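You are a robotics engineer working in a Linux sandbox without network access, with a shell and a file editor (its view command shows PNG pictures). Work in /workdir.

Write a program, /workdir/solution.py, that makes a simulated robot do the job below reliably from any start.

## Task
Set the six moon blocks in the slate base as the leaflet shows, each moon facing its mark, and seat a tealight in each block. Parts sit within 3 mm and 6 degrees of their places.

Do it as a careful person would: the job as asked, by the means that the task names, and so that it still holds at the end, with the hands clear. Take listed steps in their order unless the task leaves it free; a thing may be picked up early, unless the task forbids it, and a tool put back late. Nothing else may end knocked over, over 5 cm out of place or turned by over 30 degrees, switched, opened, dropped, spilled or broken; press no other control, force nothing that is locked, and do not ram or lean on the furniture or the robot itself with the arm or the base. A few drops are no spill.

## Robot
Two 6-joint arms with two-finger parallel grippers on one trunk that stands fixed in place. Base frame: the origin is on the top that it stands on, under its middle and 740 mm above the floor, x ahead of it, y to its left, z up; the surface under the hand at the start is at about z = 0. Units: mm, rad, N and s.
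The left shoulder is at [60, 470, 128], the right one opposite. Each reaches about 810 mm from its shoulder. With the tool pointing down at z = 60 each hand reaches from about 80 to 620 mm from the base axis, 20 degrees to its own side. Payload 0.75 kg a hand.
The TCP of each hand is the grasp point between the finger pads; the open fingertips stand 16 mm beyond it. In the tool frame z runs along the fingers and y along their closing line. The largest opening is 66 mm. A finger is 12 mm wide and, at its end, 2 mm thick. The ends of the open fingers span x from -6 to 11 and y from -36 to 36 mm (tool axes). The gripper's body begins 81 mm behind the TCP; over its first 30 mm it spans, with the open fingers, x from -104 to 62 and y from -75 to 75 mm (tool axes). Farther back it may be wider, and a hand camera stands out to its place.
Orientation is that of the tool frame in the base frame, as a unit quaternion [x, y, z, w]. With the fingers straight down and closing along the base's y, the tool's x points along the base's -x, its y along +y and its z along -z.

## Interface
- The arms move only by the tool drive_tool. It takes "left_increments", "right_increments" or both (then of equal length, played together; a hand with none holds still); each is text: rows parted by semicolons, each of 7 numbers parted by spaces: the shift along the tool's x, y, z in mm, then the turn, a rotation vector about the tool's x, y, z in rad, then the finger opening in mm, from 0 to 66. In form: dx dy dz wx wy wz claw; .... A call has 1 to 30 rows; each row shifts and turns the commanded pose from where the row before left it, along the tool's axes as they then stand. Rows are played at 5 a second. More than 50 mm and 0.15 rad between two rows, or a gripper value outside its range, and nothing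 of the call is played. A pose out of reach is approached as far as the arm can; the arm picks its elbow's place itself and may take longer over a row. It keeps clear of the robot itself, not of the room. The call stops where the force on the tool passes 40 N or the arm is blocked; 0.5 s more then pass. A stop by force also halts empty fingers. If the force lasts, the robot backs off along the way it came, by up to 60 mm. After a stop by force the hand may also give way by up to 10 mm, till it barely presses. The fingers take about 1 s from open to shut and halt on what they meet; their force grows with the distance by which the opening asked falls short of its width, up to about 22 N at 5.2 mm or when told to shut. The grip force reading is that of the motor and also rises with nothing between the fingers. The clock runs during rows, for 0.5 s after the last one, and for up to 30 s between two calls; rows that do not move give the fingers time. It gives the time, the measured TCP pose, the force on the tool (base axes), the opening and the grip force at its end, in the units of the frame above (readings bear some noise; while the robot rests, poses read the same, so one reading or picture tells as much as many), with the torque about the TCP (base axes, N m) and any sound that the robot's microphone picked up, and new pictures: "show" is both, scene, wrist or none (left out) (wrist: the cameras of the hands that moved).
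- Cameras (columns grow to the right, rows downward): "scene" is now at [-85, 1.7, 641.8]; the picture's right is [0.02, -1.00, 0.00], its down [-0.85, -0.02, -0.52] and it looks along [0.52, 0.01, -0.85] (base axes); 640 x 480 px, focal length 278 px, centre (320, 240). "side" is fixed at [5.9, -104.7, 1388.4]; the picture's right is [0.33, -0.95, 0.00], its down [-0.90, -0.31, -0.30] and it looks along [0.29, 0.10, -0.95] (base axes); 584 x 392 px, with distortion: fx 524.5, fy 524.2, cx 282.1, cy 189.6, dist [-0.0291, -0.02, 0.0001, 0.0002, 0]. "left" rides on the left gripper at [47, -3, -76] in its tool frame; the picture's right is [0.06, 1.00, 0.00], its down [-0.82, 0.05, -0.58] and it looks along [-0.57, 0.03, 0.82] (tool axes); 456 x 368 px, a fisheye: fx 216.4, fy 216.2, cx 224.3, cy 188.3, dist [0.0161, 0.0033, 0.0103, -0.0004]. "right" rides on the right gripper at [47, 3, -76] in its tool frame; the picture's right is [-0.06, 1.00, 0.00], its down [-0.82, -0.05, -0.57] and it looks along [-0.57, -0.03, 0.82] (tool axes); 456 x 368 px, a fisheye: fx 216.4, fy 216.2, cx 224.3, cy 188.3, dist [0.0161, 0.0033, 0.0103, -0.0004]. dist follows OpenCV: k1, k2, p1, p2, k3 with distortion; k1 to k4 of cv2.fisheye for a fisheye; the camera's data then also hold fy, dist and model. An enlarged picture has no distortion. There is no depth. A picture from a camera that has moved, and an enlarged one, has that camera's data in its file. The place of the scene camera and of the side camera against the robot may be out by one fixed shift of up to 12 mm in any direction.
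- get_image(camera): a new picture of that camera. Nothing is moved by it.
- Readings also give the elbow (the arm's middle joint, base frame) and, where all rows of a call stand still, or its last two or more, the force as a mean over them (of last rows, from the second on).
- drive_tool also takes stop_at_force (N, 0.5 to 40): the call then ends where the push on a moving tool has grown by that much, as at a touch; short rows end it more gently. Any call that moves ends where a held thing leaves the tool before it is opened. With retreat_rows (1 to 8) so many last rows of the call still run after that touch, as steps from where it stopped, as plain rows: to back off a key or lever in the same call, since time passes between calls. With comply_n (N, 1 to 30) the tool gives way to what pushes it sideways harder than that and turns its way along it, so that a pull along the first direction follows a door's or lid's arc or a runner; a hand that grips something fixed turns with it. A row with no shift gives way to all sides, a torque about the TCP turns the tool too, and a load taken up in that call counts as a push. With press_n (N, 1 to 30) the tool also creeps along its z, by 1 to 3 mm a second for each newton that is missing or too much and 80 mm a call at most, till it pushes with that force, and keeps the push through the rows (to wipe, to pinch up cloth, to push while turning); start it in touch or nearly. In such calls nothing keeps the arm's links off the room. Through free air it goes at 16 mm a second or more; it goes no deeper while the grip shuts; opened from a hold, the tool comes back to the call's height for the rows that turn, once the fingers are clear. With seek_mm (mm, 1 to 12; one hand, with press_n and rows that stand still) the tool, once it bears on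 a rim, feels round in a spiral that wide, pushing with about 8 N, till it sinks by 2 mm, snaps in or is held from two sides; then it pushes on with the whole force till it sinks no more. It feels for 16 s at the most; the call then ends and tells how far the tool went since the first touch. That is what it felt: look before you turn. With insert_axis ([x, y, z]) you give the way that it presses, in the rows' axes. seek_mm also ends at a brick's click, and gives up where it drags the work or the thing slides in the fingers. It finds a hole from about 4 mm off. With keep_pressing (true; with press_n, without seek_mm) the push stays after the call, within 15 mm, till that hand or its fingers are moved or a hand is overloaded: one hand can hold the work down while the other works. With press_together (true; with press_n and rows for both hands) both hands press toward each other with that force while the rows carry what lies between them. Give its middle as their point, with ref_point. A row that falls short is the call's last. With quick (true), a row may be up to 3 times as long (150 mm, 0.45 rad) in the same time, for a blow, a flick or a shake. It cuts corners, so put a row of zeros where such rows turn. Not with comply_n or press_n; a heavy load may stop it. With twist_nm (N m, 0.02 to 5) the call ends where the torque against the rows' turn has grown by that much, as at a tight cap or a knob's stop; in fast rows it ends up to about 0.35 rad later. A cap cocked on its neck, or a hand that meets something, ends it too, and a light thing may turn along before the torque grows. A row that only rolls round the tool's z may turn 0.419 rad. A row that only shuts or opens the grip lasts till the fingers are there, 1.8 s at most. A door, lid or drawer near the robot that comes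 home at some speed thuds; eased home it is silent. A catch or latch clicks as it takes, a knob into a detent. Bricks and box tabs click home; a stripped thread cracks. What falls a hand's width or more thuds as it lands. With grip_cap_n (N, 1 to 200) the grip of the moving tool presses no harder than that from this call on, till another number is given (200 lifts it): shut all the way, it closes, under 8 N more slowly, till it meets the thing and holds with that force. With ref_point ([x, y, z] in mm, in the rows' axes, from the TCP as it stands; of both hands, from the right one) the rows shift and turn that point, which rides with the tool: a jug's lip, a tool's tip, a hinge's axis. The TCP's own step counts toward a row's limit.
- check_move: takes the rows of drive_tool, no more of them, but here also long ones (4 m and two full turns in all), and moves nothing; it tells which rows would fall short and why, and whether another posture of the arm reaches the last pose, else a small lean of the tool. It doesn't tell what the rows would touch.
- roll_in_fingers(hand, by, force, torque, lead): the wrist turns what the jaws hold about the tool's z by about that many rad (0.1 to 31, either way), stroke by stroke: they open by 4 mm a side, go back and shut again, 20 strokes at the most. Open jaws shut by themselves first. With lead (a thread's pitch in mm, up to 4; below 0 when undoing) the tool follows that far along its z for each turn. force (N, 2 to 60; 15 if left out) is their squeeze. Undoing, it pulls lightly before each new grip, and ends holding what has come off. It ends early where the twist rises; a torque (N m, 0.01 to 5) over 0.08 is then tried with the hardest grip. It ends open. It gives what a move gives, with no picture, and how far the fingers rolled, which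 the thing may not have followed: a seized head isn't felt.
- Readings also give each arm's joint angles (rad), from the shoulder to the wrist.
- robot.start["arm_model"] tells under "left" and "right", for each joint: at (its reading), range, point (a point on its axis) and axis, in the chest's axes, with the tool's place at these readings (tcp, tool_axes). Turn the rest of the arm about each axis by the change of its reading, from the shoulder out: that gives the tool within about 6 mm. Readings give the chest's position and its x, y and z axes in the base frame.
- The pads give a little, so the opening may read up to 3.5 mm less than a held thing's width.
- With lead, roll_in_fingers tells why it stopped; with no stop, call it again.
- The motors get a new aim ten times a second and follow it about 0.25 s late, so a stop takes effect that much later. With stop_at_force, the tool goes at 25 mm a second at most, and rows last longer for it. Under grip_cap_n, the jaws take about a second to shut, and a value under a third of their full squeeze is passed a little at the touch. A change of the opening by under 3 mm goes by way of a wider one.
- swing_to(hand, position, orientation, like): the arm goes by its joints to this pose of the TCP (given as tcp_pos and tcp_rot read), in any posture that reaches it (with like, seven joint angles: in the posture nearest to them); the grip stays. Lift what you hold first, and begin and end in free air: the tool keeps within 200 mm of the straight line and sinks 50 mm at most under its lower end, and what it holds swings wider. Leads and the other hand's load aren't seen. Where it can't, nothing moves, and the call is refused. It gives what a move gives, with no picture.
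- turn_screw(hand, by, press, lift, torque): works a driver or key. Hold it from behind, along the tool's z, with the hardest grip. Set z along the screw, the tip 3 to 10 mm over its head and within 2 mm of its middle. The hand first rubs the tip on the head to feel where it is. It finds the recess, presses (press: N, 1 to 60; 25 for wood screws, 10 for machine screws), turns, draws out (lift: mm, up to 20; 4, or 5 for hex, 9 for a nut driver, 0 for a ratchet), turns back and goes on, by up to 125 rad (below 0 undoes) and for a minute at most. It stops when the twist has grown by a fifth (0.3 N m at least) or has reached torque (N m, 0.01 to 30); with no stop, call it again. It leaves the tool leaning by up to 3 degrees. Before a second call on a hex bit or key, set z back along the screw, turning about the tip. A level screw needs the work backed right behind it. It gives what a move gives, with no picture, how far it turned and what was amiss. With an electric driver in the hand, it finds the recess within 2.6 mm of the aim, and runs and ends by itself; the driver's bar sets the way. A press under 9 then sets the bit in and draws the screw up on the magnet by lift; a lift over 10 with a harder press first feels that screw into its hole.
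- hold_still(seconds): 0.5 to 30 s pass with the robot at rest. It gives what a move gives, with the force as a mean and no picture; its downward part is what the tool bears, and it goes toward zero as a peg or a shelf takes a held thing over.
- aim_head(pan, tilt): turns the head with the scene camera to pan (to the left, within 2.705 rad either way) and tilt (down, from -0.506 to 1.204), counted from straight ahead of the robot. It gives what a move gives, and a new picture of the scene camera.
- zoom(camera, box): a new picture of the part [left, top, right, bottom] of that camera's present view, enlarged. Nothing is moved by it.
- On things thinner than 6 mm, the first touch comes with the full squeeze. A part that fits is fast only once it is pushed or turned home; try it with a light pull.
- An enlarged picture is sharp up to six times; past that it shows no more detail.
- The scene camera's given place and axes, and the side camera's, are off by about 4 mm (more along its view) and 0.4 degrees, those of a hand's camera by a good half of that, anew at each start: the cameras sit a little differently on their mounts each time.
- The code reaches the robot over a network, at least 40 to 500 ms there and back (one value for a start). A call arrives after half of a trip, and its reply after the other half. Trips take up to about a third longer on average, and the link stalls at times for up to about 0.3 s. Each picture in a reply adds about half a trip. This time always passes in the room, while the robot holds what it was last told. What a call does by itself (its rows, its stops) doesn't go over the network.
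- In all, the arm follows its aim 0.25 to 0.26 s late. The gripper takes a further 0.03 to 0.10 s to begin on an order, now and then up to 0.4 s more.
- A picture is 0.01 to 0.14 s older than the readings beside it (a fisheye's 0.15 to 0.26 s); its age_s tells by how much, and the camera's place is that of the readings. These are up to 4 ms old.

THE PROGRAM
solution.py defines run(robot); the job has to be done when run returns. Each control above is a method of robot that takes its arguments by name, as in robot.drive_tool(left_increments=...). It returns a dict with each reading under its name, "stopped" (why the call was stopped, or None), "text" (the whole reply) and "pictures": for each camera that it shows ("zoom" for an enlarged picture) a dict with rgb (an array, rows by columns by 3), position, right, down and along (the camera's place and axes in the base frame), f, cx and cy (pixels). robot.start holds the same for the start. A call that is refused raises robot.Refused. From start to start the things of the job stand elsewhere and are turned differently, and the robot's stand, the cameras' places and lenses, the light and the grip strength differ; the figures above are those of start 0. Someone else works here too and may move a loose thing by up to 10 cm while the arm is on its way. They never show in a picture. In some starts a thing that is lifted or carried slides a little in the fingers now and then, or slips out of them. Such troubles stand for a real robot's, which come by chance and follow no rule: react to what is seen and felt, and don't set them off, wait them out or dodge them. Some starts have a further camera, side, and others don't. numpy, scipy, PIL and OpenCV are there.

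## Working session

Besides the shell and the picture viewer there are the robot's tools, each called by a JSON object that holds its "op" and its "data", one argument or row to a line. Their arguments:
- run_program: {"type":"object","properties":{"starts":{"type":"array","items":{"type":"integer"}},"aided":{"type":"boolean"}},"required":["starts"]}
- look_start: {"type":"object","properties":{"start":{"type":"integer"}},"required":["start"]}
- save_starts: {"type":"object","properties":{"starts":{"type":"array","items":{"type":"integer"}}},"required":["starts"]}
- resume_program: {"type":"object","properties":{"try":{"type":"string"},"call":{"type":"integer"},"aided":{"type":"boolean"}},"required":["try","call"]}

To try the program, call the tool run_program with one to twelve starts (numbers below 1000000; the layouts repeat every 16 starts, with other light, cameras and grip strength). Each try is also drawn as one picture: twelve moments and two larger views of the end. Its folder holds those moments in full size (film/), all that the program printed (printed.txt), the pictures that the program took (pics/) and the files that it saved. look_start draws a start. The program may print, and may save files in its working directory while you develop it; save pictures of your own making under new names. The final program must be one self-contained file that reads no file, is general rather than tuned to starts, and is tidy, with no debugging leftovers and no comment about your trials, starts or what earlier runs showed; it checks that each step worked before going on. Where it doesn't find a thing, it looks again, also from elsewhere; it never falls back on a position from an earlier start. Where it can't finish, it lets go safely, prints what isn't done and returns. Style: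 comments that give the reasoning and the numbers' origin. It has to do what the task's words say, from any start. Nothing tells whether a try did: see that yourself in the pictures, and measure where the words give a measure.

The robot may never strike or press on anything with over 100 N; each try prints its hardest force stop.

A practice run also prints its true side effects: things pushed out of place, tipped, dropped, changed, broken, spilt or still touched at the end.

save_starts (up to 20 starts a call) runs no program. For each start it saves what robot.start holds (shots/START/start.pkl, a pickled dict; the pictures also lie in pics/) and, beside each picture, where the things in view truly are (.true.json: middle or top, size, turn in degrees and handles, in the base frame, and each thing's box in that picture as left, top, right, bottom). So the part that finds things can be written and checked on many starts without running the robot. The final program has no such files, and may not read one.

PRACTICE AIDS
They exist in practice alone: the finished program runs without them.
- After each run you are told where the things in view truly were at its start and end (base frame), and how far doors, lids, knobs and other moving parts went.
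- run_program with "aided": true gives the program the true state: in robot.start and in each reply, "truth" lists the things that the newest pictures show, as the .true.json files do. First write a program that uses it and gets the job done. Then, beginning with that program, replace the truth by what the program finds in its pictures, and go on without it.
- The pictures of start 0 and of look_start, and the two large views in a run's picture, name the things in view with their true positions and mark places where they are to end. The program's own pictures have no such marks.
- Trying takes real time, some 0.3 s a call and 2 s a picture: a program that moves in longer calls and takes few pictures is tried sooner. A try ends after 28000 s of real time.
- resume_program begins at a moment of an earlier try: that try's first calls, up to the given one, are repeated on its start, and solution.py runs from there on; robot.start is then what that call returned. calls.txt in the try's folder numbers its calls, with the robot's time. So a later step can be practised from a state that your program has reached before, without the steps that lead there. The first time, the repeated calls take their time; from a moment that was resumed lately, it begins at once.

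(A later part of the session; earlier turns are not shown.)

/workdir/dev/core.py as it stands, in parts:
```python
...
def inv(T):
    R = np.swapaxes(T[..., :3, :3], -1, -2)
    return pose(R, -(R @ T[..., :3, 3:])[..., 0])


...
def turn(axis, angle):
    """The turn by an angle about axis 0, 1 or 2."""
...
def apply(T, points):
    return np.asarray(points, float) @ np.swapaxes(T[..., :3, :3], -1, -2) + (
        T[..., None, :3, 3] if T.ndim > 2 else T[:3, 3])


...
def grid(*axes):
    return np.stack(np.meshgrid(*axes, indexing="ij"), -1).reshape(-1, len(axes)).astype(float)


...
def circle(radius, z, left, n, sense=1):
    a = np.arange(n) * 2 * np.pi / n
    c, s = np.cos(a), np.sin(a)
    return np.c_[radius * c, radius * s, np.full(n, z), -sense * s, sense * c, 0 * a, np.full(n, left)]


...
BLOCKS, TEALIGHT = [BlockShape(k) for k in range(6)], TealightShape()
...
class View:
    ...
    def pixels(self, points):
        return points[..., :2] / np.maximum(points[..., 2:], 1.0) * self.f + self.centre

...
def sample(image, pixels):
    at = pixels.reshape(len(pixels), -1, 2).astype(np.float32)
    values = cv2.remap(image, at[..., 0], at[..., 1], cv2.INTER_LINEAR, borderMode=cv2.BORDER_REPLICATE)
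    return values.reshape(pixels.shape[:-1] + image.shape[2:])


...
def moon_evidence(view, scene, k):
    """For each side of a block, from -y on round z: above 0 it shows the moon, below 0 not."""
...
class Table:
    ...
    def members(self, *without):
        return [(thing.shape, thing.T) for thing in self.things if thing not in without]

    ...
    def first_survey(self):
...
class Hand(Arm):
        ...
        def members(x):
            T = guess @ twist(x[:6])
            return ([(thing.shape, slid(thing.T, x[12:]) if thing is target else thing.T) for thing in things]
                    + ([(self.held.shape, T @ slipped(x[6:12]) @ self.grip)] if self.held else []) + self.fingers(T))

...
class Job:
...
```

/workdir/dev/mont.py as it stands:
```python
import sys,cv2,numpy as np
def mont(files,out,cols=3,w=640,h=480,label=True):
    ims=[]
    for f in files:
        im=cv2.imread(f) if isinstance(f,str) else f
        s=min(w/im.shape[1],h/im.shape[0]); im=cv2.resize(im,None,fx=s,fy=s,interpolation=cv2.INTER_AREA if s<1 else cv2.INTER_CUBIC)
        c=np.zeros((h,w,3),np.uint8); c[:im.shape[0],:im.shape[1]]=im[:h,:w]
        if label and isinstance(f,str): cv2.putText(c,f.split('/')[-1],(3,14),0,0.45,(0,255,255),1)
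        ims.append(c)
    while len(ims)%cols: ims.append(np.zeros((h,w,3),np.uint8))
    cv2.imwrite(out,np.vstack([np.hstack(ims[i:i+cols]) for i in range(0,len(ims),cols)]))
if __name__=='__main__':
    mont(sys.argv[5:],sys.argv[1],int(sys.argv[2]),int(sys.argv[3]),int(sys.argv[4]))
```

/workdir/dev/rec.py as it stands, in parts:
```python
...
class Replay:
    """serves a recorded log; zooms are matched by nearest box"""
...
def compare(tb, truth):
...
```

```bash
cd /workdir; cat runs/010_start1/notes.txt | cut -c1-230 | head -80; ls runs/010_start1 | head -30; cat dev/rec.py
```

```text
mount {'x': array([-2.16, -1.42,  1.39])}
  L1 t28.7 l at [251. 232. 163.] dT [ 1.37  0.4  -0.89 -3.14 -0.39  3.46] sd [0.2 0.2 0.2] sup 450/506  
  L2 t32.7 l at [270.  95. 163.] dT [-0.12  0.31  0.99 -0.45 -0.07 -0.25] sd [0.2 0.4 0.2] sup 516/559  
mount {'x': array([-4.61,  1.33, -2.05])}
  L3 t42.9 r at [ 250. -241.  156.] dT [ 7.23 -2.08  1.32  1.48  0.34 -6.42] sd [0.3 0.4 0.2] sup 472/566  
  L4 t47.3 r at [ 265. -104.  161.] dT [-1.42 -2.35  0.91 -0.08  0.07 -0.02] sd [0.2 0.4 0.2] sup 587/605  
  L5 t58.0 r at [ 280. -468.   87.] dT [13.13 -2.6  -3.57 -0.93 -0.29 -0.18] sd [0.8 0.7 0.9] sup 245/305 ('tgt 0.93', array([-0.38,  0.88, -0.07])) 
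peek {'moon': array([ 0.  ,  0.  , -1.24, -0.98])}
  L6 t60.9 r at [ 277. -470.   90.] dT [ 0.59 -1.31 -0.28 -0.2  -0.16 -0.35] sd [0.8 0.7 0.8] sup 249/302 ('tgt 0.98', array([ 0.09,  0.87, -0.1 ])) 
peek {'moon': array([ 0.  ,  0.  , -1.24, -0.98])}
  L7 t63.6 r at [ 278. -469.   89.] dT [-0.69 -0.1  -0.03 -0.01 -0.02  0.05] sd [0.8 0.7 0.8] sup 267/311 ('tgt 0.99', array([-0.14,  0.7 , -0.12])) 
peek {'moon': array([ 0.  ,  0.  , -1.24, -0.98])}
  L8 t66.5 r at [ 276. -468.   87.] dT [-0.81 -1.16  0.02 -0.07  0.1  -0.23] sd [0.8 0.7 0.8] sup 255/310 ('tgt 0.99', array([ 0.11,  0.87, -0.13])) 
peek {'moon': array([ 0.  ,  0.  , -1.24, -0.98])}
  L9 t69.5 r at [ 279. -469.   92.] dT [-0.48  0.62  0.23  0.11  0.1   0.07] sd [0.8 0.7 0.8] sup 273/312 ('tgt 1.00', array([-0.38,  0.58, -0.12])) 
peek {'moon': array([ 0.  ,  0.  , -1.24, -0.98])}
  L10 t72.1 r at [ 275. -467.   86.] dT [-0.87 -0.74 -0.05  0.17  0.07 -0.34] sd [0.7 0.7 0.7] sup 266/311 ('tgt 1.00', array([-0.02,  0.82, -0.14])) 
peek {'moon': array([ 0.  ,  0.  , -1.24, -0.98])}
  L11 t75.0 r at [ 278. -466.   91.] dT [-0.55  0.94 -0.07  0.06  0.15  0.26] sd [0.7 0.7 0.7] sup 279/315 ('tgt 1.00', array([-0.47,  0.54, -0.14])) 
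peek {'moon': array([ 0.  ,  0.  , -1.24, -0.98])}
  L12 t77.6 r at [ 277. -466.   88.] dT [-0.56 -2.14  0.5  -0.18 -0.07 -0.54] sd [0.7 0.8 0.7] sup 265/311 ('tgt 1.00', array([ 0.26,  1.  , -0.14])) 
peek {'moon': array([ 0.  ,  0.  , -1.24, -0.98])}
  L13 t80.4 r at [ 275. -466.   89.] dT [-0.92 -1.36  0.62 -0.06  0.05 -0.32] sd [0.7 0.7 0.7] sup 260/311 ('tgt 1.00', array([ 0.32,  1.02, -0.12])) 
peek {'moon': array([ 0.  ,  0.  , -1.24, -0.98])}
  L14 t83.0 r at [ 279. -465.   89.] dT [-0.09  1.71 -0.78  0.34  0.11  0.46] sd [0.7 0.8 0.7] sup 274/315 ('tgt 1.00', array([-0.47,  0.18, -0.13])) 
peek {'moon': array([ 0.  ,  0.  , -1.24, -0.98])}
  L15 t85.5 r at [ 275. -462.   87.] dT [-0.79 -1.38  0.69 -0.18 -0.03 -0.36] sd [0.6 0.7 0.6] sup 267/318 ('tgt 1.00', array([-0.05,  0.6 , -0.11])) 
peek {'moon': array([ 0.  ,  0.  , -1.24, -0.98])}
  L16 t88.5 r at [ 279. -465.   92.] dT [-0.2   1.76 -0.51  0.24  0.16  0.37] sd [0.7 0.8 0.7] sup 271/313 ('tgt 1.00', array([-0.55, -0.14, -0.12])) 
peek {'moon': array([ 0.  ,  0.  , -1.24, -0.98])}
  L17 t91.1 r at [ 276. -463.   88.] dT [-0.85 -2.01  0.81 -0.24 -0.18 -0.4 ] sd [0.7 0.7 0.6] sup 268/314 ('tgt 1.00', array([ 0.28,  0.71, -0.09])) 
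peek {'moon': array([ 0.  ,  0.  , -1.24, -0.98])}
  L18 t93.8 r at [ 274. -461.   90.] dT [-0.32 -1.34  0.49 -0.28  0.01 -0.32] sd [0.6 0.7 0.6] sup 271/320 ('tgt 1.00', array([ 0.36,  0.66, -0.05])) 
peek {'moon': array([ 0.  ,  0.  , -1.24, -0.98])}
  L19 t96.4 r at [ 279. -463.   88.] dT [ 0.43  2.49 -0.9   0.47  0.22  0.54] sd [0.6 0.9 0.6] sup 266/321 ('tgt 1.00', array([-0.43, -0.41, -0.08])) 
peek {'moon': array([ 0.  ,  0.  , -1.24, -0.98])}
  L20 t98.9 r at [ 275. -462.   89.] dT [-0.33 -0.72  0.49 -0.22 -0.15 -0.16] sd [0.5 0.7 0.6] sup 274/318 ('tgt 1.00', array([-0.22,  0.27, -0.07])) 
peek {'moon': array([ 0.  ,  0.  , -1.24, -0.98])}
  L21 t101.5 r at [ 276. -463.   91.] dT [-0.18  1.65 -0.55  0.28  0.13  0.38] sd [0.6 0.8 0.6] sup 266/315 ('tgt 1.00', array([-0.62, -0.31, -0.07])) 
peek {'moon': array([ 0.  ,  0.  , -1.24, -0.98])}
  L22 t104.2 r at [ 276. -462.   88.] dT [-0.01  1.22 -0.27  0.14  0.07  0.23] sd [0.6 0.8 0.6] sup 280/315 ('tgt 1.00', array([-0.65, -0.27, -0.09])) 
peek {'moon': array([ 0.  ,  0.  , -1.24, -0.98])}
  L23 t106.7 r at [ 275. -463.   91.] dT [-0.6  -0.42  0.97 -0.15 -0.11 -0.25] sd [0.6 0.7 0.6] sup 275/319 ('tgt 1.00', array([-0.18,  0.4 , -0.08])) 
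peek {'moon': array([ 0.  ,  0.  , -1.24, -0.98])}
  L24 t109.6 r at [ 274. -462.   88.] dT [-0.54 -1.48  0.59 -0.09  0.06 -0.29] sd [0.6 0.7 0.6] sup 271/319 ('tgt 1.00', array([ 0.29,  0.57, -0.04])) 
peek {'moon': array([ 0.  ,  0.  , -1.24, -0.98])}
  L25 t112.2 r at [ 273. -462.   89.] dT [ 0.26  2.88 -0.88  0.33  0.03  0.66] sd [0.6 0.8 0.6] sup 290/319 ('tgt 1.00', array([-0.84, -0.53, -0.08])) 
peek {'moon': array([ 0.  ,  0.  , -1.24, -0.98])}
  L26 t114.8 r at [ 275. -462.   88.] dT [-0.41 -1.01  0.3  -0.09 -0.03 -0.22] sd [0.5 0.7 0.6] sup 281/318 ('tgt 1.00', array([-0.08,  0.36, -0.06])) 
peek {'moon': array([ 0.  ,  0.  , -1.24, -0.98])}
  L27 t117.3 r at [ 272. -462.   90.] dT [-0.4  -1.38  0.67 -0.18 -0.   -0.38] sd [0.5 0.6 0.6] sup 271/320 ('tgt 1.00', array([ 0.35,  0.55, -0.04])) 
peek {'moon': array([ 0.  ,  0.  , -1.24, -0.98])}
  L28 t120.0 r at [ 276. -461.   90.] dT [ 0.45  3.23 -1.07  0.48  0.19  0.67] sd [0.6 0.7 0.6] sup 292/315 ('tgt 1.00', array([-0.92, -0.78, -0.07])) 
peek {'moon': array([ 0.  ,  0.  , -1.24, -0.98])}
  L29 t122.8 r at [ 273. -462.   88.] dT [-0.55 -0.01  0.52 -0.12 -0.09 -0.01] sd [0.5 0.6 0.6] sup 285/319 ('tgt 1.00', array([-0.5 , -0.03, -0.08])) 
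peek {'moon': array([ 0.  ,  0.  , -1.24, -0.98])}
  L30 t125.3 r at [ 271. -462.   90.] dT [-0.38 -0.75  0.57 -0.19 -0.12 -0.15] sd [0.5 0.6 0.6] sup 282/319 ('tgt 1.00', array([ 0.04,  0.48, -0.07])) 
peek {'moon': array([ 0.  ,  0.  , -1.24, -0.98])}
  L31 t128.0 r at [ 274. -462.   88.] dT [ 0.31  1.92 -0.62  0.37  0.1   0.36] sd [0.5 0.7 0.6] sup 292/316 ('tgt 1.00', array([-0.56, -0.39, -0.08])) 
peek {'moon': array([ 0.  ,  0.  , -1.24, -0.98])}
  L32 t130.6 r at [ 272. -462.   91.] dT [-0.07 -1.48  0.66 -0.32 -0.08 -0.32] sd [0.5 0.8 0.6] sup 273/321 ('tgt 1.00', array([ 0.32,  0.29, -0.06])) 
peek {'moon': array([ 0.  ,  0.  , -1.24, -0.98])}
  L33 t133.2 r at [ 271. -461.   86.] dT [-0.15  1.91 -0.32  0.26  0.02  0.39] sd [0.5 0.6 0.6] sup 296/317 ('tgt 1.00', array([-0.6 , -0.31, -0.08])) 
peek {'moon': array([ 0.  ,  0.  , -1.24, -0.98])}
  L34 t136.1 r at [ 273. -463.   91.] dT [-0.15 -1.73  0.13 -0.25 -0.03 -0.36] sd [0.5 0.7 0.6] sup 279/319 ('tgt 1.00', array([ 0.45,  0.32, -0.05])) 
peek {'moon': array([ 0.  ,  0.  , -1.24, -0.98])}
  L35 t138.7 r at [ 271. -461.   88.] dT [-0.02  1.45  0.06  0.29  0.01  0.28] sd [0.5 0.6 0.6] sup 292/317 ('tgt 1.00', array([-0.39, -0.11, -0.05])) 
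peek {'moon': array([ 0.  ,  0.  , -1.24, -0.98])}
  L36 t141.3 r at [ 273. -462.   90.] dT [-0.17  1.1  -0.15  0.12  0.03  0.24] sd [0.5 0.6 0.6] sup 302/320 ('tgt 1.00', array([-0.73, -0.3 , -0.07])) 
peek {'moon': array([ 0.  ,  0.  , -1.24, -0.98])}
  L37 t143.9 r at [ 270. -462.   87.] dT [-0.53  0.62  0.26  0.02 -0.    0.05] sd [0.4 0.6 0.6] sup 302/315 ('tgt 1.00', array([-0.44, -0.01, -0.07])) 
peek {'moon': array([ 0.  ,  0.  , -1.24, -0.98])}
  L38 t146.7 r at [ 273. -462.   91.] dT [ 0.13 -0.77  0.08 -0.16  0.04 -0.15] sd [0.4 0.6 0.6] sup 293/318 ('tgt 1.00', array([ 0.25,  0.28, -0.06])) 
peek {'moon': array([ 0.  ,  0.  , -1.24, -0.98])}
  L39 t149.5 r at [ 269. -463.   87.] dT [ 0.18  0.6  -0.14  0.15 -0.04  0.12] sd [0.4 0.6 0.6] sup 295/310 ('tgt 1.00', array([-0.15, -0.17, -0.05])) 
peek {'moon': array([ 0.  ,  0.  , -1.24, -0.98])}
  L40 t152.2 r at [ 273. -462.   92.] dT [-0.03 -1.07 -0.07 -0.26 -0.01 -0.19] sd [0.4 0.7 0.6] sup 290/317 ('tgt 1.00', array([ 0.21,  0.08, -0.05])) 
peek {'moon': array([ 0.  ,  0.  , -1.24, -0.98])}
  L41 t155.0 r at [ 270. -462.   86.] dT [-0.29  0.44  0.26  0.19  0.    0.08] sd [0.4 0.6 0.6] sup 297/316 ('tgt 1.00', array([-0.19,  0.04, -0.04])) 
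peek {'moon': array([ 0.  ,  0.  , -1.24, -0.98])}
calls.txt
film
film.png
log.pkl
look001.jpg
look002.jpg
look003.jpg
look004.jpg
look005.jpg
look006.jpg
look007.jpg
look008.jpg
look009.jpg
look010.jpg
look011.jpg
look012.jpg
look013.jpg
look014.jpg
look015.jpg
look016.jpg
look017.jpg
look018.jpg
look019.jpg
look020.jpg
look021.jpg
look022.jpg
look023.jpg
look024.jpg
look025.jpg
look026.jpg
"""dev only: wraps robot, records every call and reply"""
import pickle, time, numpy as np
from scipy.spatial.transform import Rotation as Rot
class Rec:
    def __init__(s, robot):
        s.r = robot; s.start = robot.start; s.Refused = robot.Refused; s.log = [('start', {}, robot.start)]; s.last = robot.start
    def __getattr__(s, n):
        f = getattr(s.r, n)
        def g(**k):
            t=time.time()
            o = f(**k); o['_real']=time.time()-t; s.log.append((n, k, o))
            if 'left_tcp_pos' in o: s.last = o
            return o
        return g
    def save(s, name='log.pkl'):
        pickle.dump(s.log, open(name, 'wb'))
def proj(p, X):
    d = np.asarray(X, float) - p['position']
    return np.array([p['cx'] + p['f'] * (d @ p['right']) / (d @ p['along']), p['cy'] + p['f'] * (d @ p['down']) / (d @ p['along'])])
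def rows_to(pos, R, tp, tR, w, step=30, ang=0.12, hold=0):
    dv = np.asarray(tp) - pos
    rv = (R.inv() * tR).as_rotvec()
    n = int(max(1, np.ceil(np.linalg.norm(dv) / step), np.ceil(np.linalg.norm(rv) / ang)))
    rows = []
    for i in range(n):
        Ri = R * Rot.from_rotvec(rv * i / n)
        rows.append(list(Ri.inv().apply(dv / n)) + list(rv / n) + [w])
    rows += [[0]*6+[w]]*hold
    return '; '.join(' '.join('%.4f' % v for v in r) for r in rows)
DOWN = Rot.from_quat([0, 1, 0, 0])
def ori(yaw=0, pitch=0):
    return Rot.from_euler('z', yaw, degrees=True) * DOWN * Rot.from_euler('y', pitch, degrees=True)
class Replay:
    """serves a recorded log; zooms are matched by nearest box"""
    class Refused(Exception): pass
    def __init__(s, f, loose=False):
        s.log = pickle.load(open(f, 'rb')) if isinstance(f,str) else f; s.start = s.log[0][2]; s.i = 0; s.loose=loose
    def __getattr__(s, n):
        def g(**k):
            if s.loose and n=='zoom':
                c=[e for e in s.log[s.i:s.i+40] if e[0]=='zoom' and e[1]['camera']==k['camera']]
                return min(c,key=lambda e:np.abs(np.array(e[1]['box'])-k['box']).sum())[2]
            s.i += 1
            while s.log[s.i][0] != n: s.i += 1
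            return s.log[s.i][2]
        return g
def compare(tb, truth):
    out=[]
    for th in tb.things:
        c=[t for t in truth if t['name'].split()[-1] in th.shape.name and (('block' not in t['name']) or t['name'].startswith(th.shape.name[:-6]))]
        if not c: continue
        t=min(c,key=lambda t:np.linalg.norm(np.array(t['centre'])-th.middle))
        yaw=np.degrees(np.arctan2(th.T[1,0],th.T[0,0])); s=th.moon_side() if 'block' in t['name'] else 0
        d=(yaw+90*(s or 0)-t['yaw']+180)%360-180
        if s is None: d=(d+45)%90-45
        out.append((th.shape.name,th.middle-t['centre'],0 if 'tea' in t['name'] else d,s,th.moon))
    return out
```

View /workdir/start0/pics/000_scene.png

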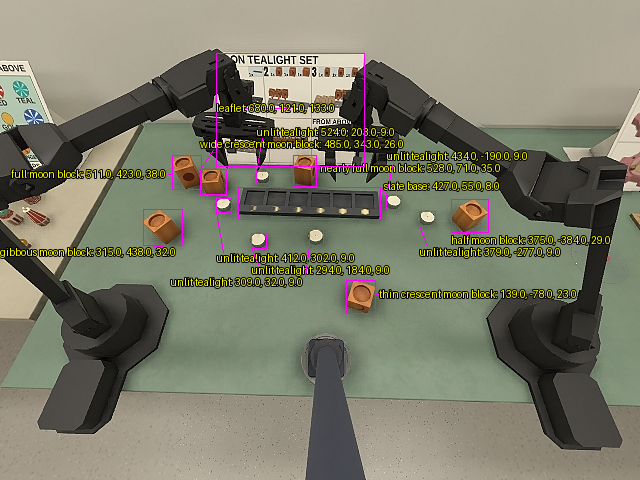

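```bash
cd /workdir; ls runs/010_start1/look*.jpg | wc -l; grep -v "^peek" runs/010_start1/notes.txt | tail -32 | cut -c1-220; grep -n "peek" runs/010_start1/notes.txt | tail -8; python3 dev/mont.py /tmp/m.png 2 600 540 runs/010_start1/look005.jpg runs/010_start1/look040.jpg
```

```text
212
  L205 t624.5 r at [206.  -3.  62.] dT [ 9.32  0.88  1.25 -0.49 -0.51  0.22] sd [0.2 0.3 0.1] sup 237/241  ('held 0.96', array([-0.21,  0.01, -0.14,  0.13,  0.32, -0.04]))
  L206 t627.9 r at [205.  -1.  46.] dT [ 0.05  0.62  0.02  0.23 -0.39  0.07] sd [0.2 0.2 0.1] sup 207/213  ('held 0.98', array([-0.03, -0.03,  0.  ,  0.09, -0.11, -0.01]))
     line_up off 1.11 [ 2.02 -0.4   8.97] [ 0.1   0.43 -0.07] sag [-0.0, 1.0, -6.0, 12.0, -1.0, -6.0] F [0.6, 1.0, 3.0]
  L207 t630.8 r at [203.  -1.  37.] dT [-0.14  0.14 -0.08 -0.03  0.01 -0.13] sd [0.2 0.2 0.1] sup 183/185  ('held 0.98', array([-0.01,  0.03, -0.01, -0.07, -0.06, -0.01]))
     entered off -0.24 [-0.46 -0.38 -0.24] [ 0.07  0.36 -0.06] sag [-0.0, 1.0, -6.0, 12.0, -1.0, -6.0] F [0.4, -0.1, 5.4]
   check wide crescent block [200. 369.  26.] sup 1.0 [-6.25 -8.11] 2.8
   closeup wide crescent block [200. 369.  26.] sup 0.2 [ 0.01 -0.02] -0.1
   closeup thin crescent block [205.   0.  23.] sup 1.0 [-0.02 -0.41] -0.2
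   check nearly full moon block [ 464. -207.   35.] sup 1.0 [-4.62  1.73] 0.1
   closeup nearly full moon block [ 464. -207.   35.] sup 0.9 [-5.11  1.99] 0.2
plan thin crescent block direct 0.1 best 0.1 left final tilt 0
  L208 t652.6 l at [199.  -4.  88.] dT [ 4.69  5.33  0.1   0.16  0.01 -0.05] sd [0.2 0.2 0.1] sup 304/308 ('tgt 0.98', array([-0.48, -0.08,  0.05])) 
  L209 t656.0 l at [202.  -1.  72.] dT [ 0.34  0.15  0.22  0.17 -0.07 -0.08] sd [0.2 0.2 0.1] sup 250/264 ('tgt 0.95', array([ 0.12, -0.01,  0.04])) 
     line_up off 1.05 [-1.97 -0.8  33.7 ] [ 0.14  0.47 -0.17] sag [2.0, -6.0, 2.0, -6.0, -7.0, -1.0] F [0.4, -1.6, 2.0]
    gripped w 51.1 grip err [-0.64  0.54 -2.33 -0.12  0.38 -0.13]
  L210 t668.1 l at [335. 154.  77.] dT [ 3.   -2.05  0.34 -0.17 -0.15  0.11] sd [0.3 0.4 0.2] sup 275/284 ('tgt 0.97', array([-0.43,  0.04,  0.06])) ('held 0.98', array([ 0.56,  0.05,  0.24,  0.19, -0.34,  0.04]))
  L211 t671.6 l at [337. 155.  61.] dT [ 0.15  0.05 -0.05 -0.02 -0.13 -0.1 ] sd [0.3 0.3 0.2] sup 262/267 ('tgt 1.00', array([-0.08,  0.03, -0.08])) ('held 1.00', array([ 0.02,  0.  , -0.04,  0.04, -0.  , -0.06]))
     line_up off 0.81 [-1.28 -0.5  17.1 ] [-0.28 -0.43 -0.46] sag [1.0, 3.0, -8.0, -1.0, 5.0, -7.0] F [1.3, -1.3, 1.8]
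  L212 t675.2 l at [338. 156.  44.] dT [ 0.35  0.3   0.73  0.56 -0.03  0.16] sd [0.6 0.5 0.3] sup 207/208 ('tgt 1.00', array([-0.05, -0.41,  0.03])) ('held 0.99', array([-0.11,  0.01, -0.06, -0.04, -0.26, -0.01]))
     entered off -0.44 [ 0.49  0.47 -0.44] [-0.72 -0.64 -0.41] sag [1.0, 3.0, -8.0, -1.0, 5.0, -7.0] F [-0.1, -0.9, 5.7]
   closeup thin crescent block [338. 155.  31.] sup 1.0 [0.49 0.75] -0.4
###  T = vantage(self.table, self.hands, block.middle, 220, worth)
              ~~~~~~~^^^^^^^^^^^^^^^^^^^^^^^^^^^^^^^^^^^^^^^^^^^^^^^^^^
  File "solution.py", line 1235, in vantage
    costs = hand.strain(tools) + tilt ** 2 - worth(cameras[:, :3, 3]) + 0.1 * np.abs(hand.joints(tools)[:, 5])
                                             ~~~~~^^^^^^^^^^^^^^^^^^^
  File "solution.py", line 1301, in worth
    return 5 * np.clip(unit(eyes - block.middle) @ unseen.T - 0.2, 0, 0.3).sum(1) / 0.3
                       ~~~~~~~~~~~~~~~~~~~~~~~~~~^~~~~~~~~~
ValueError: matmul: Input operand 1 has a mismatch in its core dimension 0, with gufunc signature (n?,k),(k,m?)->(n?,m?) (size 0 is different from 3)

### real 889 cpu 191
388:peek {'moon': array([ 0.  ,  0.  , -1.24, -0.98])}
390:peek {'moon': array([ 0.  ,  0.  , -1.24, -0.98])}
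392:peek {'moon': array([ 0.  ,  0.  , -1.24, -0.98])}
394:peek {'moon': array([ 0.  , -0.33, -1.24, -0.98])}
396:peek {'moon': array([ 0.  , -0.33, -1.24, -0.98])}
398:peek {'moon': array([ 0.  , -0.33, -1.24, -0.98])}
400:peek {'moon': array([ 0.  , -0.33, -1.24, -0.98])}
402:peek {'moon': array([ 0.  , -0.68, -1.24, -0.98])}
```

View /tmp/m.png

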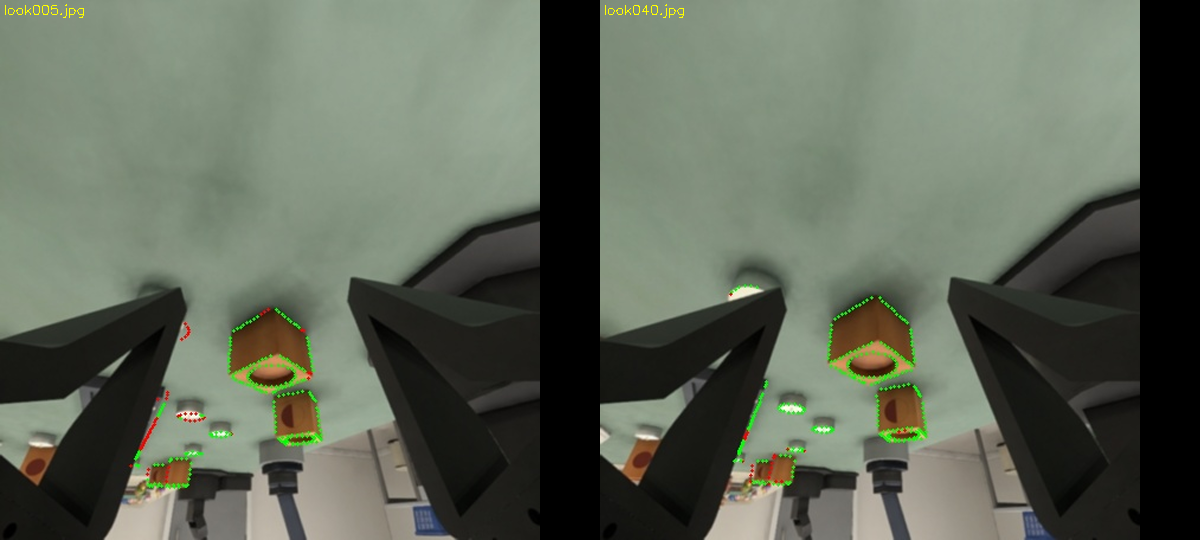

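```bash
cd /workdir; cat > /tmp/a.py <<'E'
import sys,pickle; sys.path.insert(0,'dev')
import numpy as np, cv2
log=pickle.load(open('runs/010_start1/log.pkl','rb'))
print([ (t['name'],t['centre'],t['yaw']) for t in log[0][2]['truth'] if 'block' in t['name']])
k=0; ims=[]
for n,a,o in log[:40]:
    if n=='zoom' and a['camera']=='scene':
        p=o['pictures']['zoom']; print(k,a['box'],p['rgb'].shape,p['f']); k+=1
        cv2.imwrite('/tmp/z%02d.png'%k,p['rgb'][:,:,::-1])
    if n=='zoom' and a['camera']!='scene':
        p=o['pictures']['zoom']; print(a,p['rgb'].shape,p['f'],p['cx'],p['cy'])
E
python3 /tmp/a.py; python3 dev/mont.py /tmp/m.png 3 480 360 /tmp/z02.png /tmp/z03.png /tmp/z04.png /tmp/z05.png /tmp/z06.png /tmp/z07.png
```

```text
[('thin crescent moon block', [223.0, -361.0, 23.0], -114.0), ('wide crescent moon block', [198.0, 360.0, 26.0], 33.0), ('half moon block', [113.0, -238.0, 29.0], 49.0), ('gibbous moon block', [172.0, 264.0, 32.0], 91.0), ('nearly full moon block', [464.0, -204.0, 35.0], -111.0), ('full moon block', [462.0, 218.0, 38.0], 12.0)]
0 [224, 165, 420, 312] (480, 640, 3) 1082.9
1 [132, 260, 238, 340] (480, 640, 3) 1989.9
2 [393, 291, 500, 371] (480, 640, 3) 1983.7
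3 [89, 250, 196, 330] (480, 640, 3) 1983.7
4 [440, 240, 546, 320] (480, 640, 3) 1989.9
5 [177, 147, 283, 227] (480, 640, 3) 1989.9
6 [350, 150, 457, 230] (480, 640, 3) 1983.7
7 [0, 162, 235, 338] (480, 640, 3) 903.2
8 [308, 263, 414, 343] (480, 640, 3) 1989.9
9 [224, 260, 331, 340] (480, 640, 3) 1983.7
10 [341, 231, 447, 311] (480, 640, 3) 1989.9
11 [146, 213, 253, 293] (480, 640, 3) 1983.7
12 [425, 202, 532, 282] (480, 640, 3) 1983.7
13 [225, 156, 332, 236] (480, 640, 3) 1983.7
{'camera': 'left', 'box': [75, 20, 375, 290]} (456, 456, 3) 214.6 226.3 290.8
{'camera': 'left', 'box': [75, 20, 375, 290]} (456, 456, 3) 214.6 226.3 290.8
{'camera': 'left', 'box': [75, 20, 375, 290]} (456, 456, 3) 214.6 226.3 290.8
{'camera': 'right', 'box': [75, 20, 375, 290]} (456, 456, 3) 214.6 226.3 290.8
{'camera': 'right', 'box': [75, 20, 375, 290]} (456, 456, 3) 214.6 226.3 290.8
{'camera': 'right', 'box': [75, 20, 375, 290]} (456, 456, 3) 214.6 226.3 290.8
{'camera': 'right', 'box': [75, 20, 375, 290]} (456, 456, 3) 214.6 226.3 290.8
{'camera': 'right', 'box': [75, 20, 375, 290]} (456, 456, 3) 214.6 226.3 290.8
{'camera': 'right', 'box': [75, 20, 375, 290]} (456, 456, 3) 214.6 226.3 290.8
{'camera': 'right', 'box': [75, 20, 375, 290]} (456, 456, 3) 214.6 226.3 290.8
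```

View /tmp/m.png

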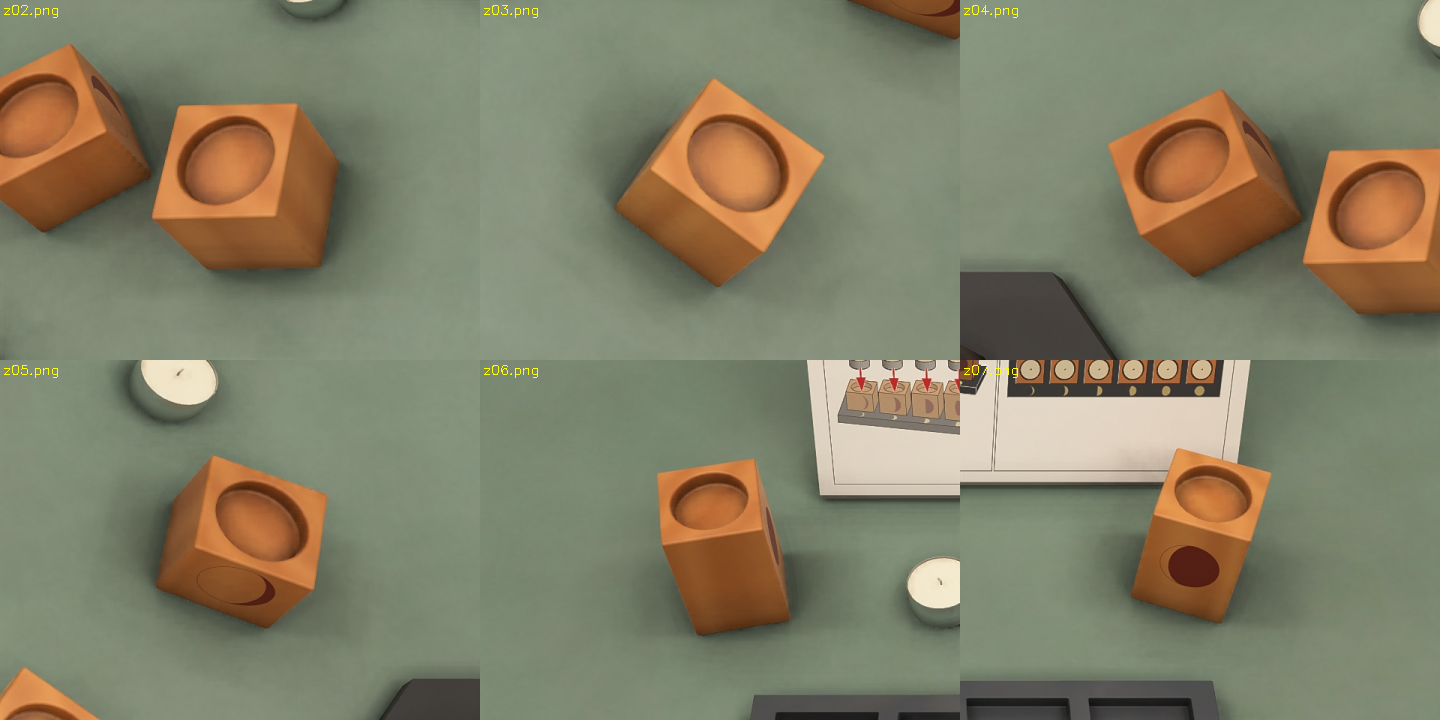

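```bash
cd /workdir; cat > /tmp/a.py <<'E'
import sys,pickle; sys.path.insert(0,'dev')
import core; from core import *
from rec import *
core.note=lambda *a:None
rows=[]
for run in ('010_start0','010_start1'):
    rb=Replay('runs/%s/log.pkl'%run,loose=True)
    job=Job(rb); tb=job.table
    def rm(view,camera,extra=()):
        scene=[(s,inv(camera)@T) for s,T in tb.members()]
        for k,th in enumerate(tb.things):
            if th.shape not in BLOCKS: continue
            ev=moon_evidence(view,scene,k)
            for side in range(4):
                if ev[side]==0: continue
                g=grid(np.arange(30,-30,-.25),np.arange(-30,30,.25))
                P=np.c_[g[:,1],np.full(len(g),-26),g[:,0]+th.shape.height/2+4]
                px=view.pixels(apply(scene[k][1]@turn(2,side*np.pi/2),P)).reshape(240,240,2)
                im=np.clip(sample(view.rgb,px)*view.mat,0,255).astype(np.uint8)[:,:,::-1].copy()
                cv2.circle(im,(120,120),64,(0,255,0),1)
                cv2.putText(im,'%s %d %.2f'%(th.shape.name[:8],side,ev[side]),(2,14),0,.5,(255,255,255))
                rows.append(im)
    tb.read_moons=rm
    tb.first_survey()
    for c in compare(tb,rb.start['truth']): print(c[0],c[1].round(1),round(c[2],1))
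while len(rows)%7: rows.append(np.zeros((240,240,3),np.uint8))
cv2.imwrite('/tmp/m.png',np.vstack([np.hstack(rows[i:i+7]) for i in range(0,len(rows),7)]))
E
python3 /tmp/a.py
```

```text
leaflet [-14.3  -9.6  -1.9] 0.2
slate base [ 0.9 -9.1  0. ] -0.1
wide crescent block [ 1.8 -8.4  0. ] -0.4
gibbous moon block [ 2.1 -7.8  0. ] -0.7
thin crescent block [ 0.6 -8.1  0. ] 0.1
half moon block [-0.5 -9.3  0. ] -0.2
full moon block [ 2.3 -8.8  0. ] -0.3
nearly full moon block [ 0.8 -8.9  0. ] 0.5
tealight [ 1.1 -7.5  0. ] 0
tealight [ 0.6 -8.4  0. ] 0
tealight [-0.4 -9.2  0. ] 0
tealight [ 1.4 -8.7  0. ] 0
tealight [ 0.1 -8.8  0. ] 0
tealight [ 1.1 -8.6  0. ] 0
leaflet [-32.9   0.3  -1.9] 0.6
slate base [-4.8 -0.6  0. ] -0.0
gibbous moon block [-4.2  0.4  0. ] 0.1
half moon block [-5.1 -0.9  0. ] 0.0
wide crescent block [2.4 8.9 0. ] -2.7
thin crescent block [ 1.4 -9.7  0. ] 3.5
full moon block [-4.3 -0.9  0. ] 0.3
nearly full moon block [-0.4 -2.8  0. ] -0.5
tealight [-4.5 -0.2  0. ] 0
tealight [-4.6 -0.3  0. ] 0
tealight [-5.2 -0.5  0. ] 0
tealight [-4.2 -0.4  0. ] 0
tealight [-5.  -1.2  0. ] 0
tealight [-5.  -0.5  0. ] 0
```

View /tmp/m.png

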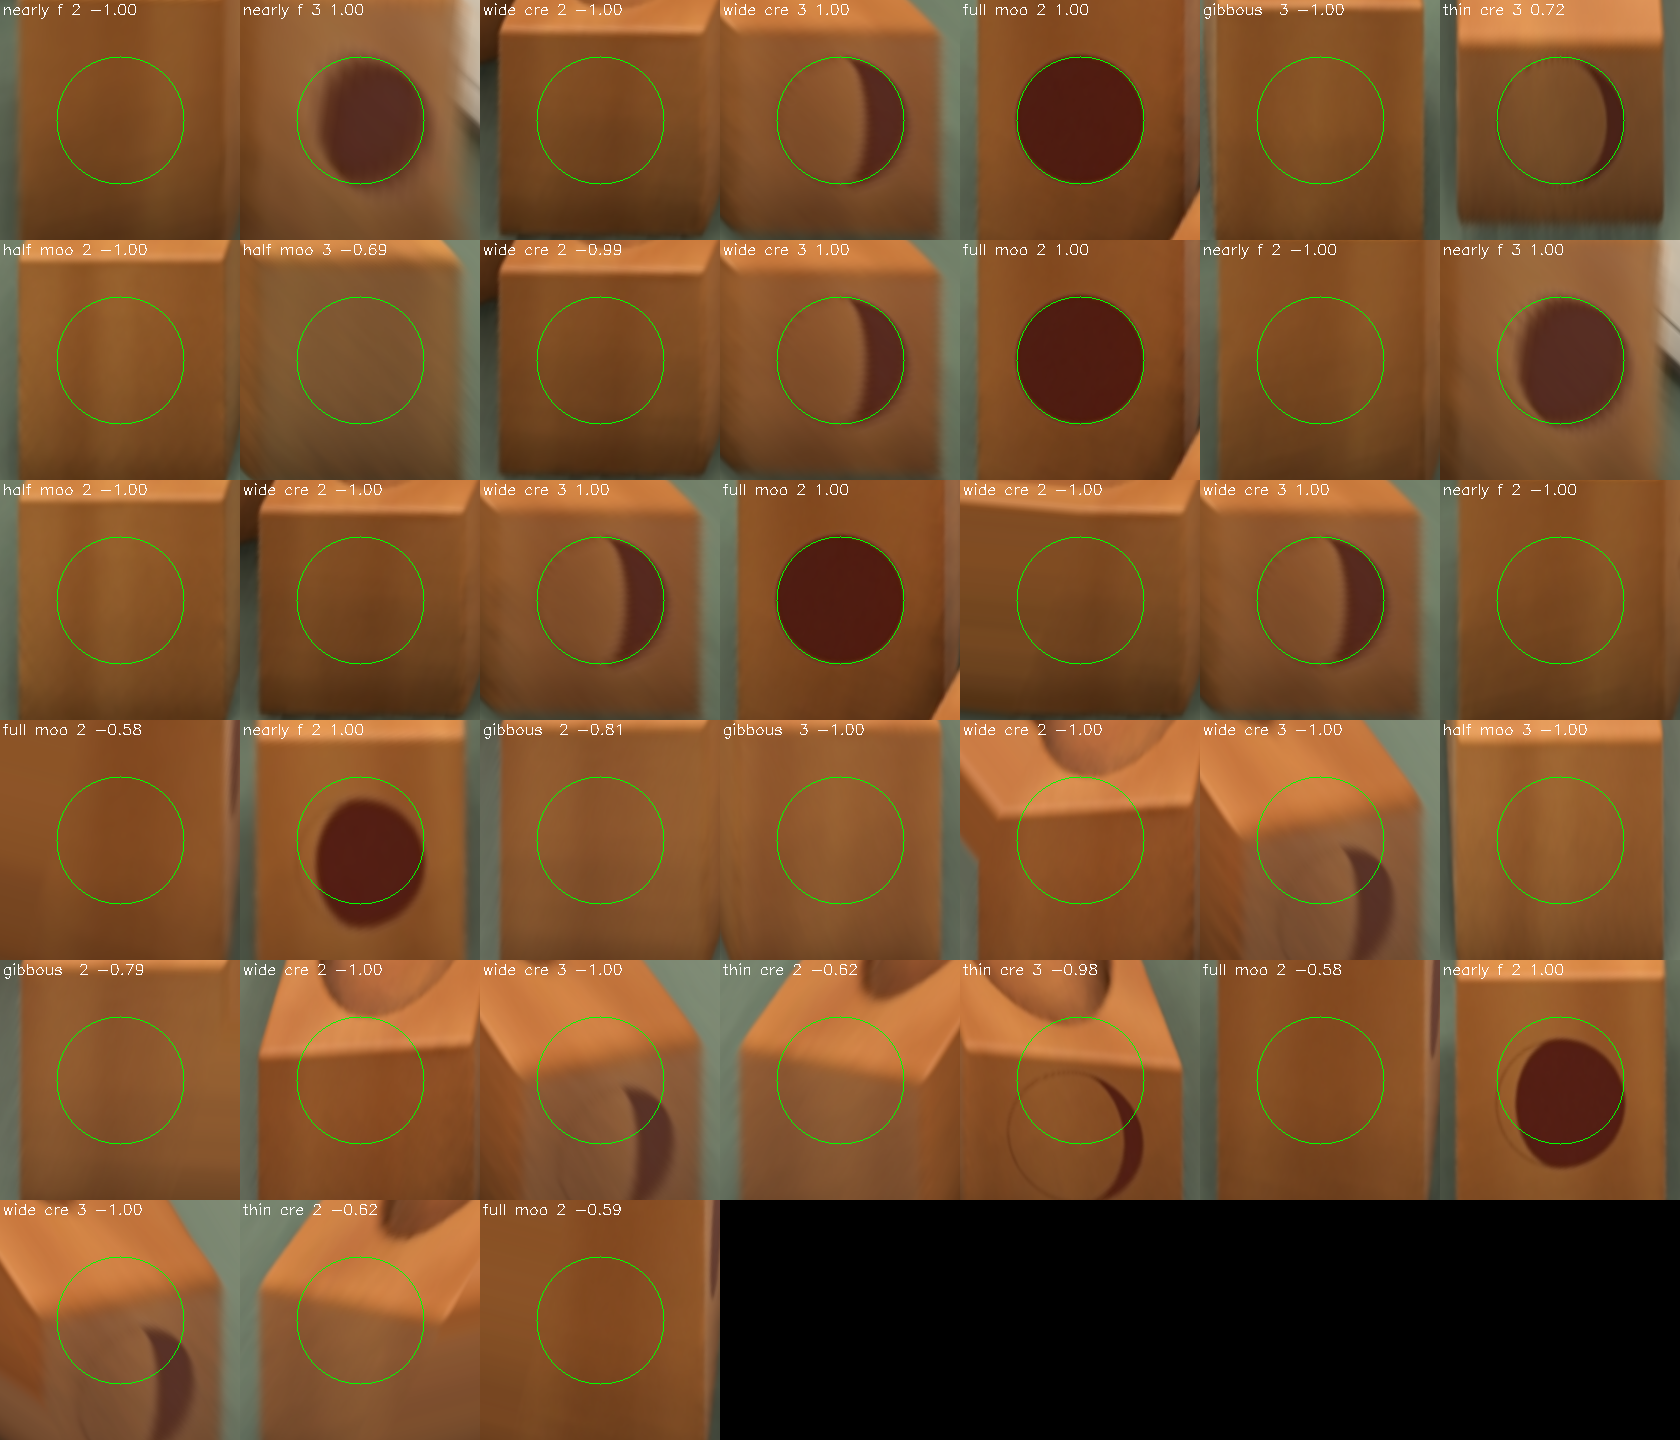

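```bash
cd /workdir; grep -n -A22 "plan half" runs/010_start0/notes.txt | cut -c1-210 | head -26; cut -c1-110 runs/010_start0/calls.txt | sed -n 100,135p
```

```text
29:plan half moon block direct 6.5 best 6.5 right final tilt 36
30-  L15 t122.8 r at [ 385. -382.   99.] dT [ 1.51 -1.17  1.26 -0.09 -0.35 -0.34] sd [0.9 1.  0.5] sup 84/85 ('tgt 1.00', array([-0.03,  0.17,  0.01])) 
31-  L16 t125.3 r at [ 382. -388.   78.] dT [ 0.4   0.15 -0.14 -0.   -0.48  0.08] sd [0.7 0.8 0.5] sup 78/78 ('tgt 1.00', array([ 0.01, -0.  ,  0.  ])) 
32-     line_up off 1.45 [-0.65  0.82 31.29] [ 0.31 -0.04 -0.13] sag [3.0, -6.0, 0.0, -14.0, 2.0, 8.0] F [1.2, 0.4, 3.2]
33-    gripped w 51.4 grip err [ 0.37 -0.36 -1.02  0.23  0.31  0.  ]
34-  L17 t135.9 r at [437.  64. 125.] dT [ 2.44 -2.11  3.16  0.2  -0.02 -0.  ] sd [0.2 0.3 0.2] sup 403/407 ('tgt 0.98', array([0.21, 0.49, 0.06])) ('held 0.99', array([ 0.37, -0.18,  0.1 , -0.28, -0.31, -0.02]
35-  L18 t139.8 r at [438.  69.  69.] dT [ 0.84  0.35  0.45  0.15  0.01 -0.04] sd [0.1 0.1 0.1] sup 361/374 ('tgt 0.97', array([ 0.12, -0.05,  0.03])) ('held 1.00', array([-0.05,  0.08, -0.06, -0.15, -0.08, -0.
36-     line_up off 2.44 [ 3.48  1.12 15.21] [-0.36 -0.19 -0.23] sag [-1.0, -8.0, 0.0, 7.0, -0.0, -6.0] F [1.1, 2.2, 2.8]
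37-  L19 t143.0 r at [436.  68.  70.] dT [ 0.23  0.26 -0.   -0.07  0.07 -0.02] sd [0.1 0.1 0.1] sup 361/370 ('tgt 0.98', array([-0.  ,  0.03, -0.01])) ('held 1.00', array([ 0.02, -0.04, -0.03,  0.07, -0.  ,  0.
38-     line_up off 0.56 [ 0.63 -0.75 16.35] [0.06 0.34 0.1 ] sag [1.0, -11.0, 7.0, 2.0, -10.0, -4.0] F [1.3, 1.7, 1.3]
39-  L20 t146.5 r at [437.  69.  60.] dT [ 0.16  0.11  0.23  0.19 -0.07 -0.05] sd [0.1 0.1 0.1] sup 344/358 ('tgt 0.96', array([ 0.14, -0.03,  0.02])) ('held 1.00', array([ 0.07, -0.02, -0.06, -0.15,  0.03,  0.
40-     entered off 6.81 [0.67 1.28 6.81] [ 0.6   0.26 -0.09] sag [1.0, -11.0, 7.0, 2.0, -10.0, -4.0] F [3.0, 0.5, 10.9]
41-  L21 t149.8 r at [436.  68.  65.] dT [ 0.06 -0.03 -0.19 -0.11  0.08 -0.07] sd [0.1 0.1 0.1] sup 349/367 ('tgt 0.95', array([-0.01,  0.01, -0.02])) ('held 1.00', array([-0.07,  0.05, -0.  , -0.04, -0.18,  0.
42-     line_up off 0.73 [ 0.46 -1.33 11.83] [-0.29 -0.32 -0.32] sag [-2.0, -8.0, -11.0, 5.0, 7.0, -2.0] F [3.4, 3.0, 0.3]
43-  L22 t152.9 r at [437.  70.  61.] dT [-0.24 -0.13 -0.09 -0.03  0.03  0.09] sd [0.1 0.1 0.1] sup 332/349 ('tgt 0.97', array([ 0.04, -0.04,  0.02])) ('held 1.00', array([ 0.09, -0.03,  0.05,  0.06,  0.3 ,  0.
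44-     entered off 7.30 [1.4  1.32 7.3 ] [ 0.52 -0.69 -0.24] sag [-2.0, -8.0, -11.0, 5.0, 7.0, -2.0] F [-0.2, -1.8, 4.5]
45-  L23 t156.5 r at [436.  69.  71.] dT [-0.25 -0.17 -0.02  0.03 -0.13 -0.06] sd [0.1 0.1 0.1] sup 362/373 ('tgt 0.97', array([-0.13,  0.11, -0.03])) ('held 0.99', array([-0.09,  0.02, -0.09, -0.04, -0.36, -0.
46-     line_up off 0.77 [ 0.45 -0.76 17.71] [-0.38  0.02  0.15] sag [-2.0, -9.0, -4.0, 3.0, 1.0, -2.0] F [-6.9, -7.2, -0.4]
47-  L24 t159.6 r at [437.  70.  61.] dT [ 0.36  0.22  0.19 -0.03  0.02  0.01] sd [0.1 0.1 0.1] sup 337/352 ('tgt 0.94', array([ 0.09, -0.07, -0.01])) ('held 1.00', array([ 0.01, -0.03,  0.  ,  0.05,  0.03,  0.
48-     entered off 7.10 [1.05 1.12 7.1 ] [-0.01 -0.12  0.24] sag [-2.0, -9.0, -4.0, 3.0, 1.0, -2.0] F [-1.1, -3.0, 4.1]
49-  L25 t163.1 r at [439.  67.  67.] dT [ 0.14 -0.03  0.   -0.05  0.06  0.06] sd [0.1 0.1 0.1] sup 355/372 ('tgt 0.96', array([-0.08,  0.09,  0.01])) ('held 1.00', array([-0.11,  0.02, -0.07, -0.03, -0.34, -0.
50-     line_up off 1.85 [ 2.89 -1.48 14.  ] [-0.18  0.03 -0.23] sag [1.0, -15.0, -1.0, -2.0, 2.0, 2.0] F [4.6, 4.8, 1.0]
51-  L26 t166.6 r at [436.  69.  71.] dT [-0.05  0.1  -0.02 -0.06  0.01 -0.01] sd [0.1 0.1 0.1] sup 359/375 ('tgt 0.96', array([-0.  , -0.01, -0.01])) ('held 0.97', array([0.07, 0.  , 0.06, 0.  , 0.2 , 0.  ]))
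100 186.8 s drive_tool
101 186.9 s zoom
102 190.2 s drive_tool
103 190.3 s zoom
104 193.2 s drive_tool
105 193.3 s zoom
```

```bash
cd /workdir; awk '$2>139 && $2<158' runs/010_start0/calls.txt
cat > solution.py <<'E'
import sys; sys.path.insert(0,'/workdir/dev')
import numpy as np
from scipy.spatial.transform import Rotation as R
def run(robot):
    def tr(o): 
        return [(t['centre'],t['yaw']) for t in o.get('truth',[]) if t['name'].startswith(('half','slate'))]
    s=robot.start
    print(s['clock'],s['right_tcp_pos'],s['right_tcp_rot'],tr(robot.get_image(camera='scene')))
    ax=R.from_quat(s['right_tcp_rot']).inv().apply([0,0,-1])
    o=robot.drive_tool(right_increments='0 0 0 0 0 0 0; 0 0 0 0 0 0 0',press_n=8,seek_mm=3,insert_axis=[float(a) for a in ax],show='both')
    print(o['text'][:1500]); print(tr(o))
    o=robot.drive_tool(right_increments='0 0 0 0 0 0 0; 0 0 0 0 0 0 0')
    print(o['clock'],o['right_tcp_pos'],o['right_tcp_rot'],o['right_contact_force'])
E
```

```text
72 139.8 s drive_tool
73 139.9 s zoom
74 143.0 s drive_tool
75 143.1 s zoom
76 146.5 s drive_tool
77 146.6 s zoom
78 149.8 s drive_tool
79 149.9 s zoom
80 152.9 s drive_tool
81 153.0 s zoom
82 156.5 s drive_tool
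83 156.6 s zoom
```

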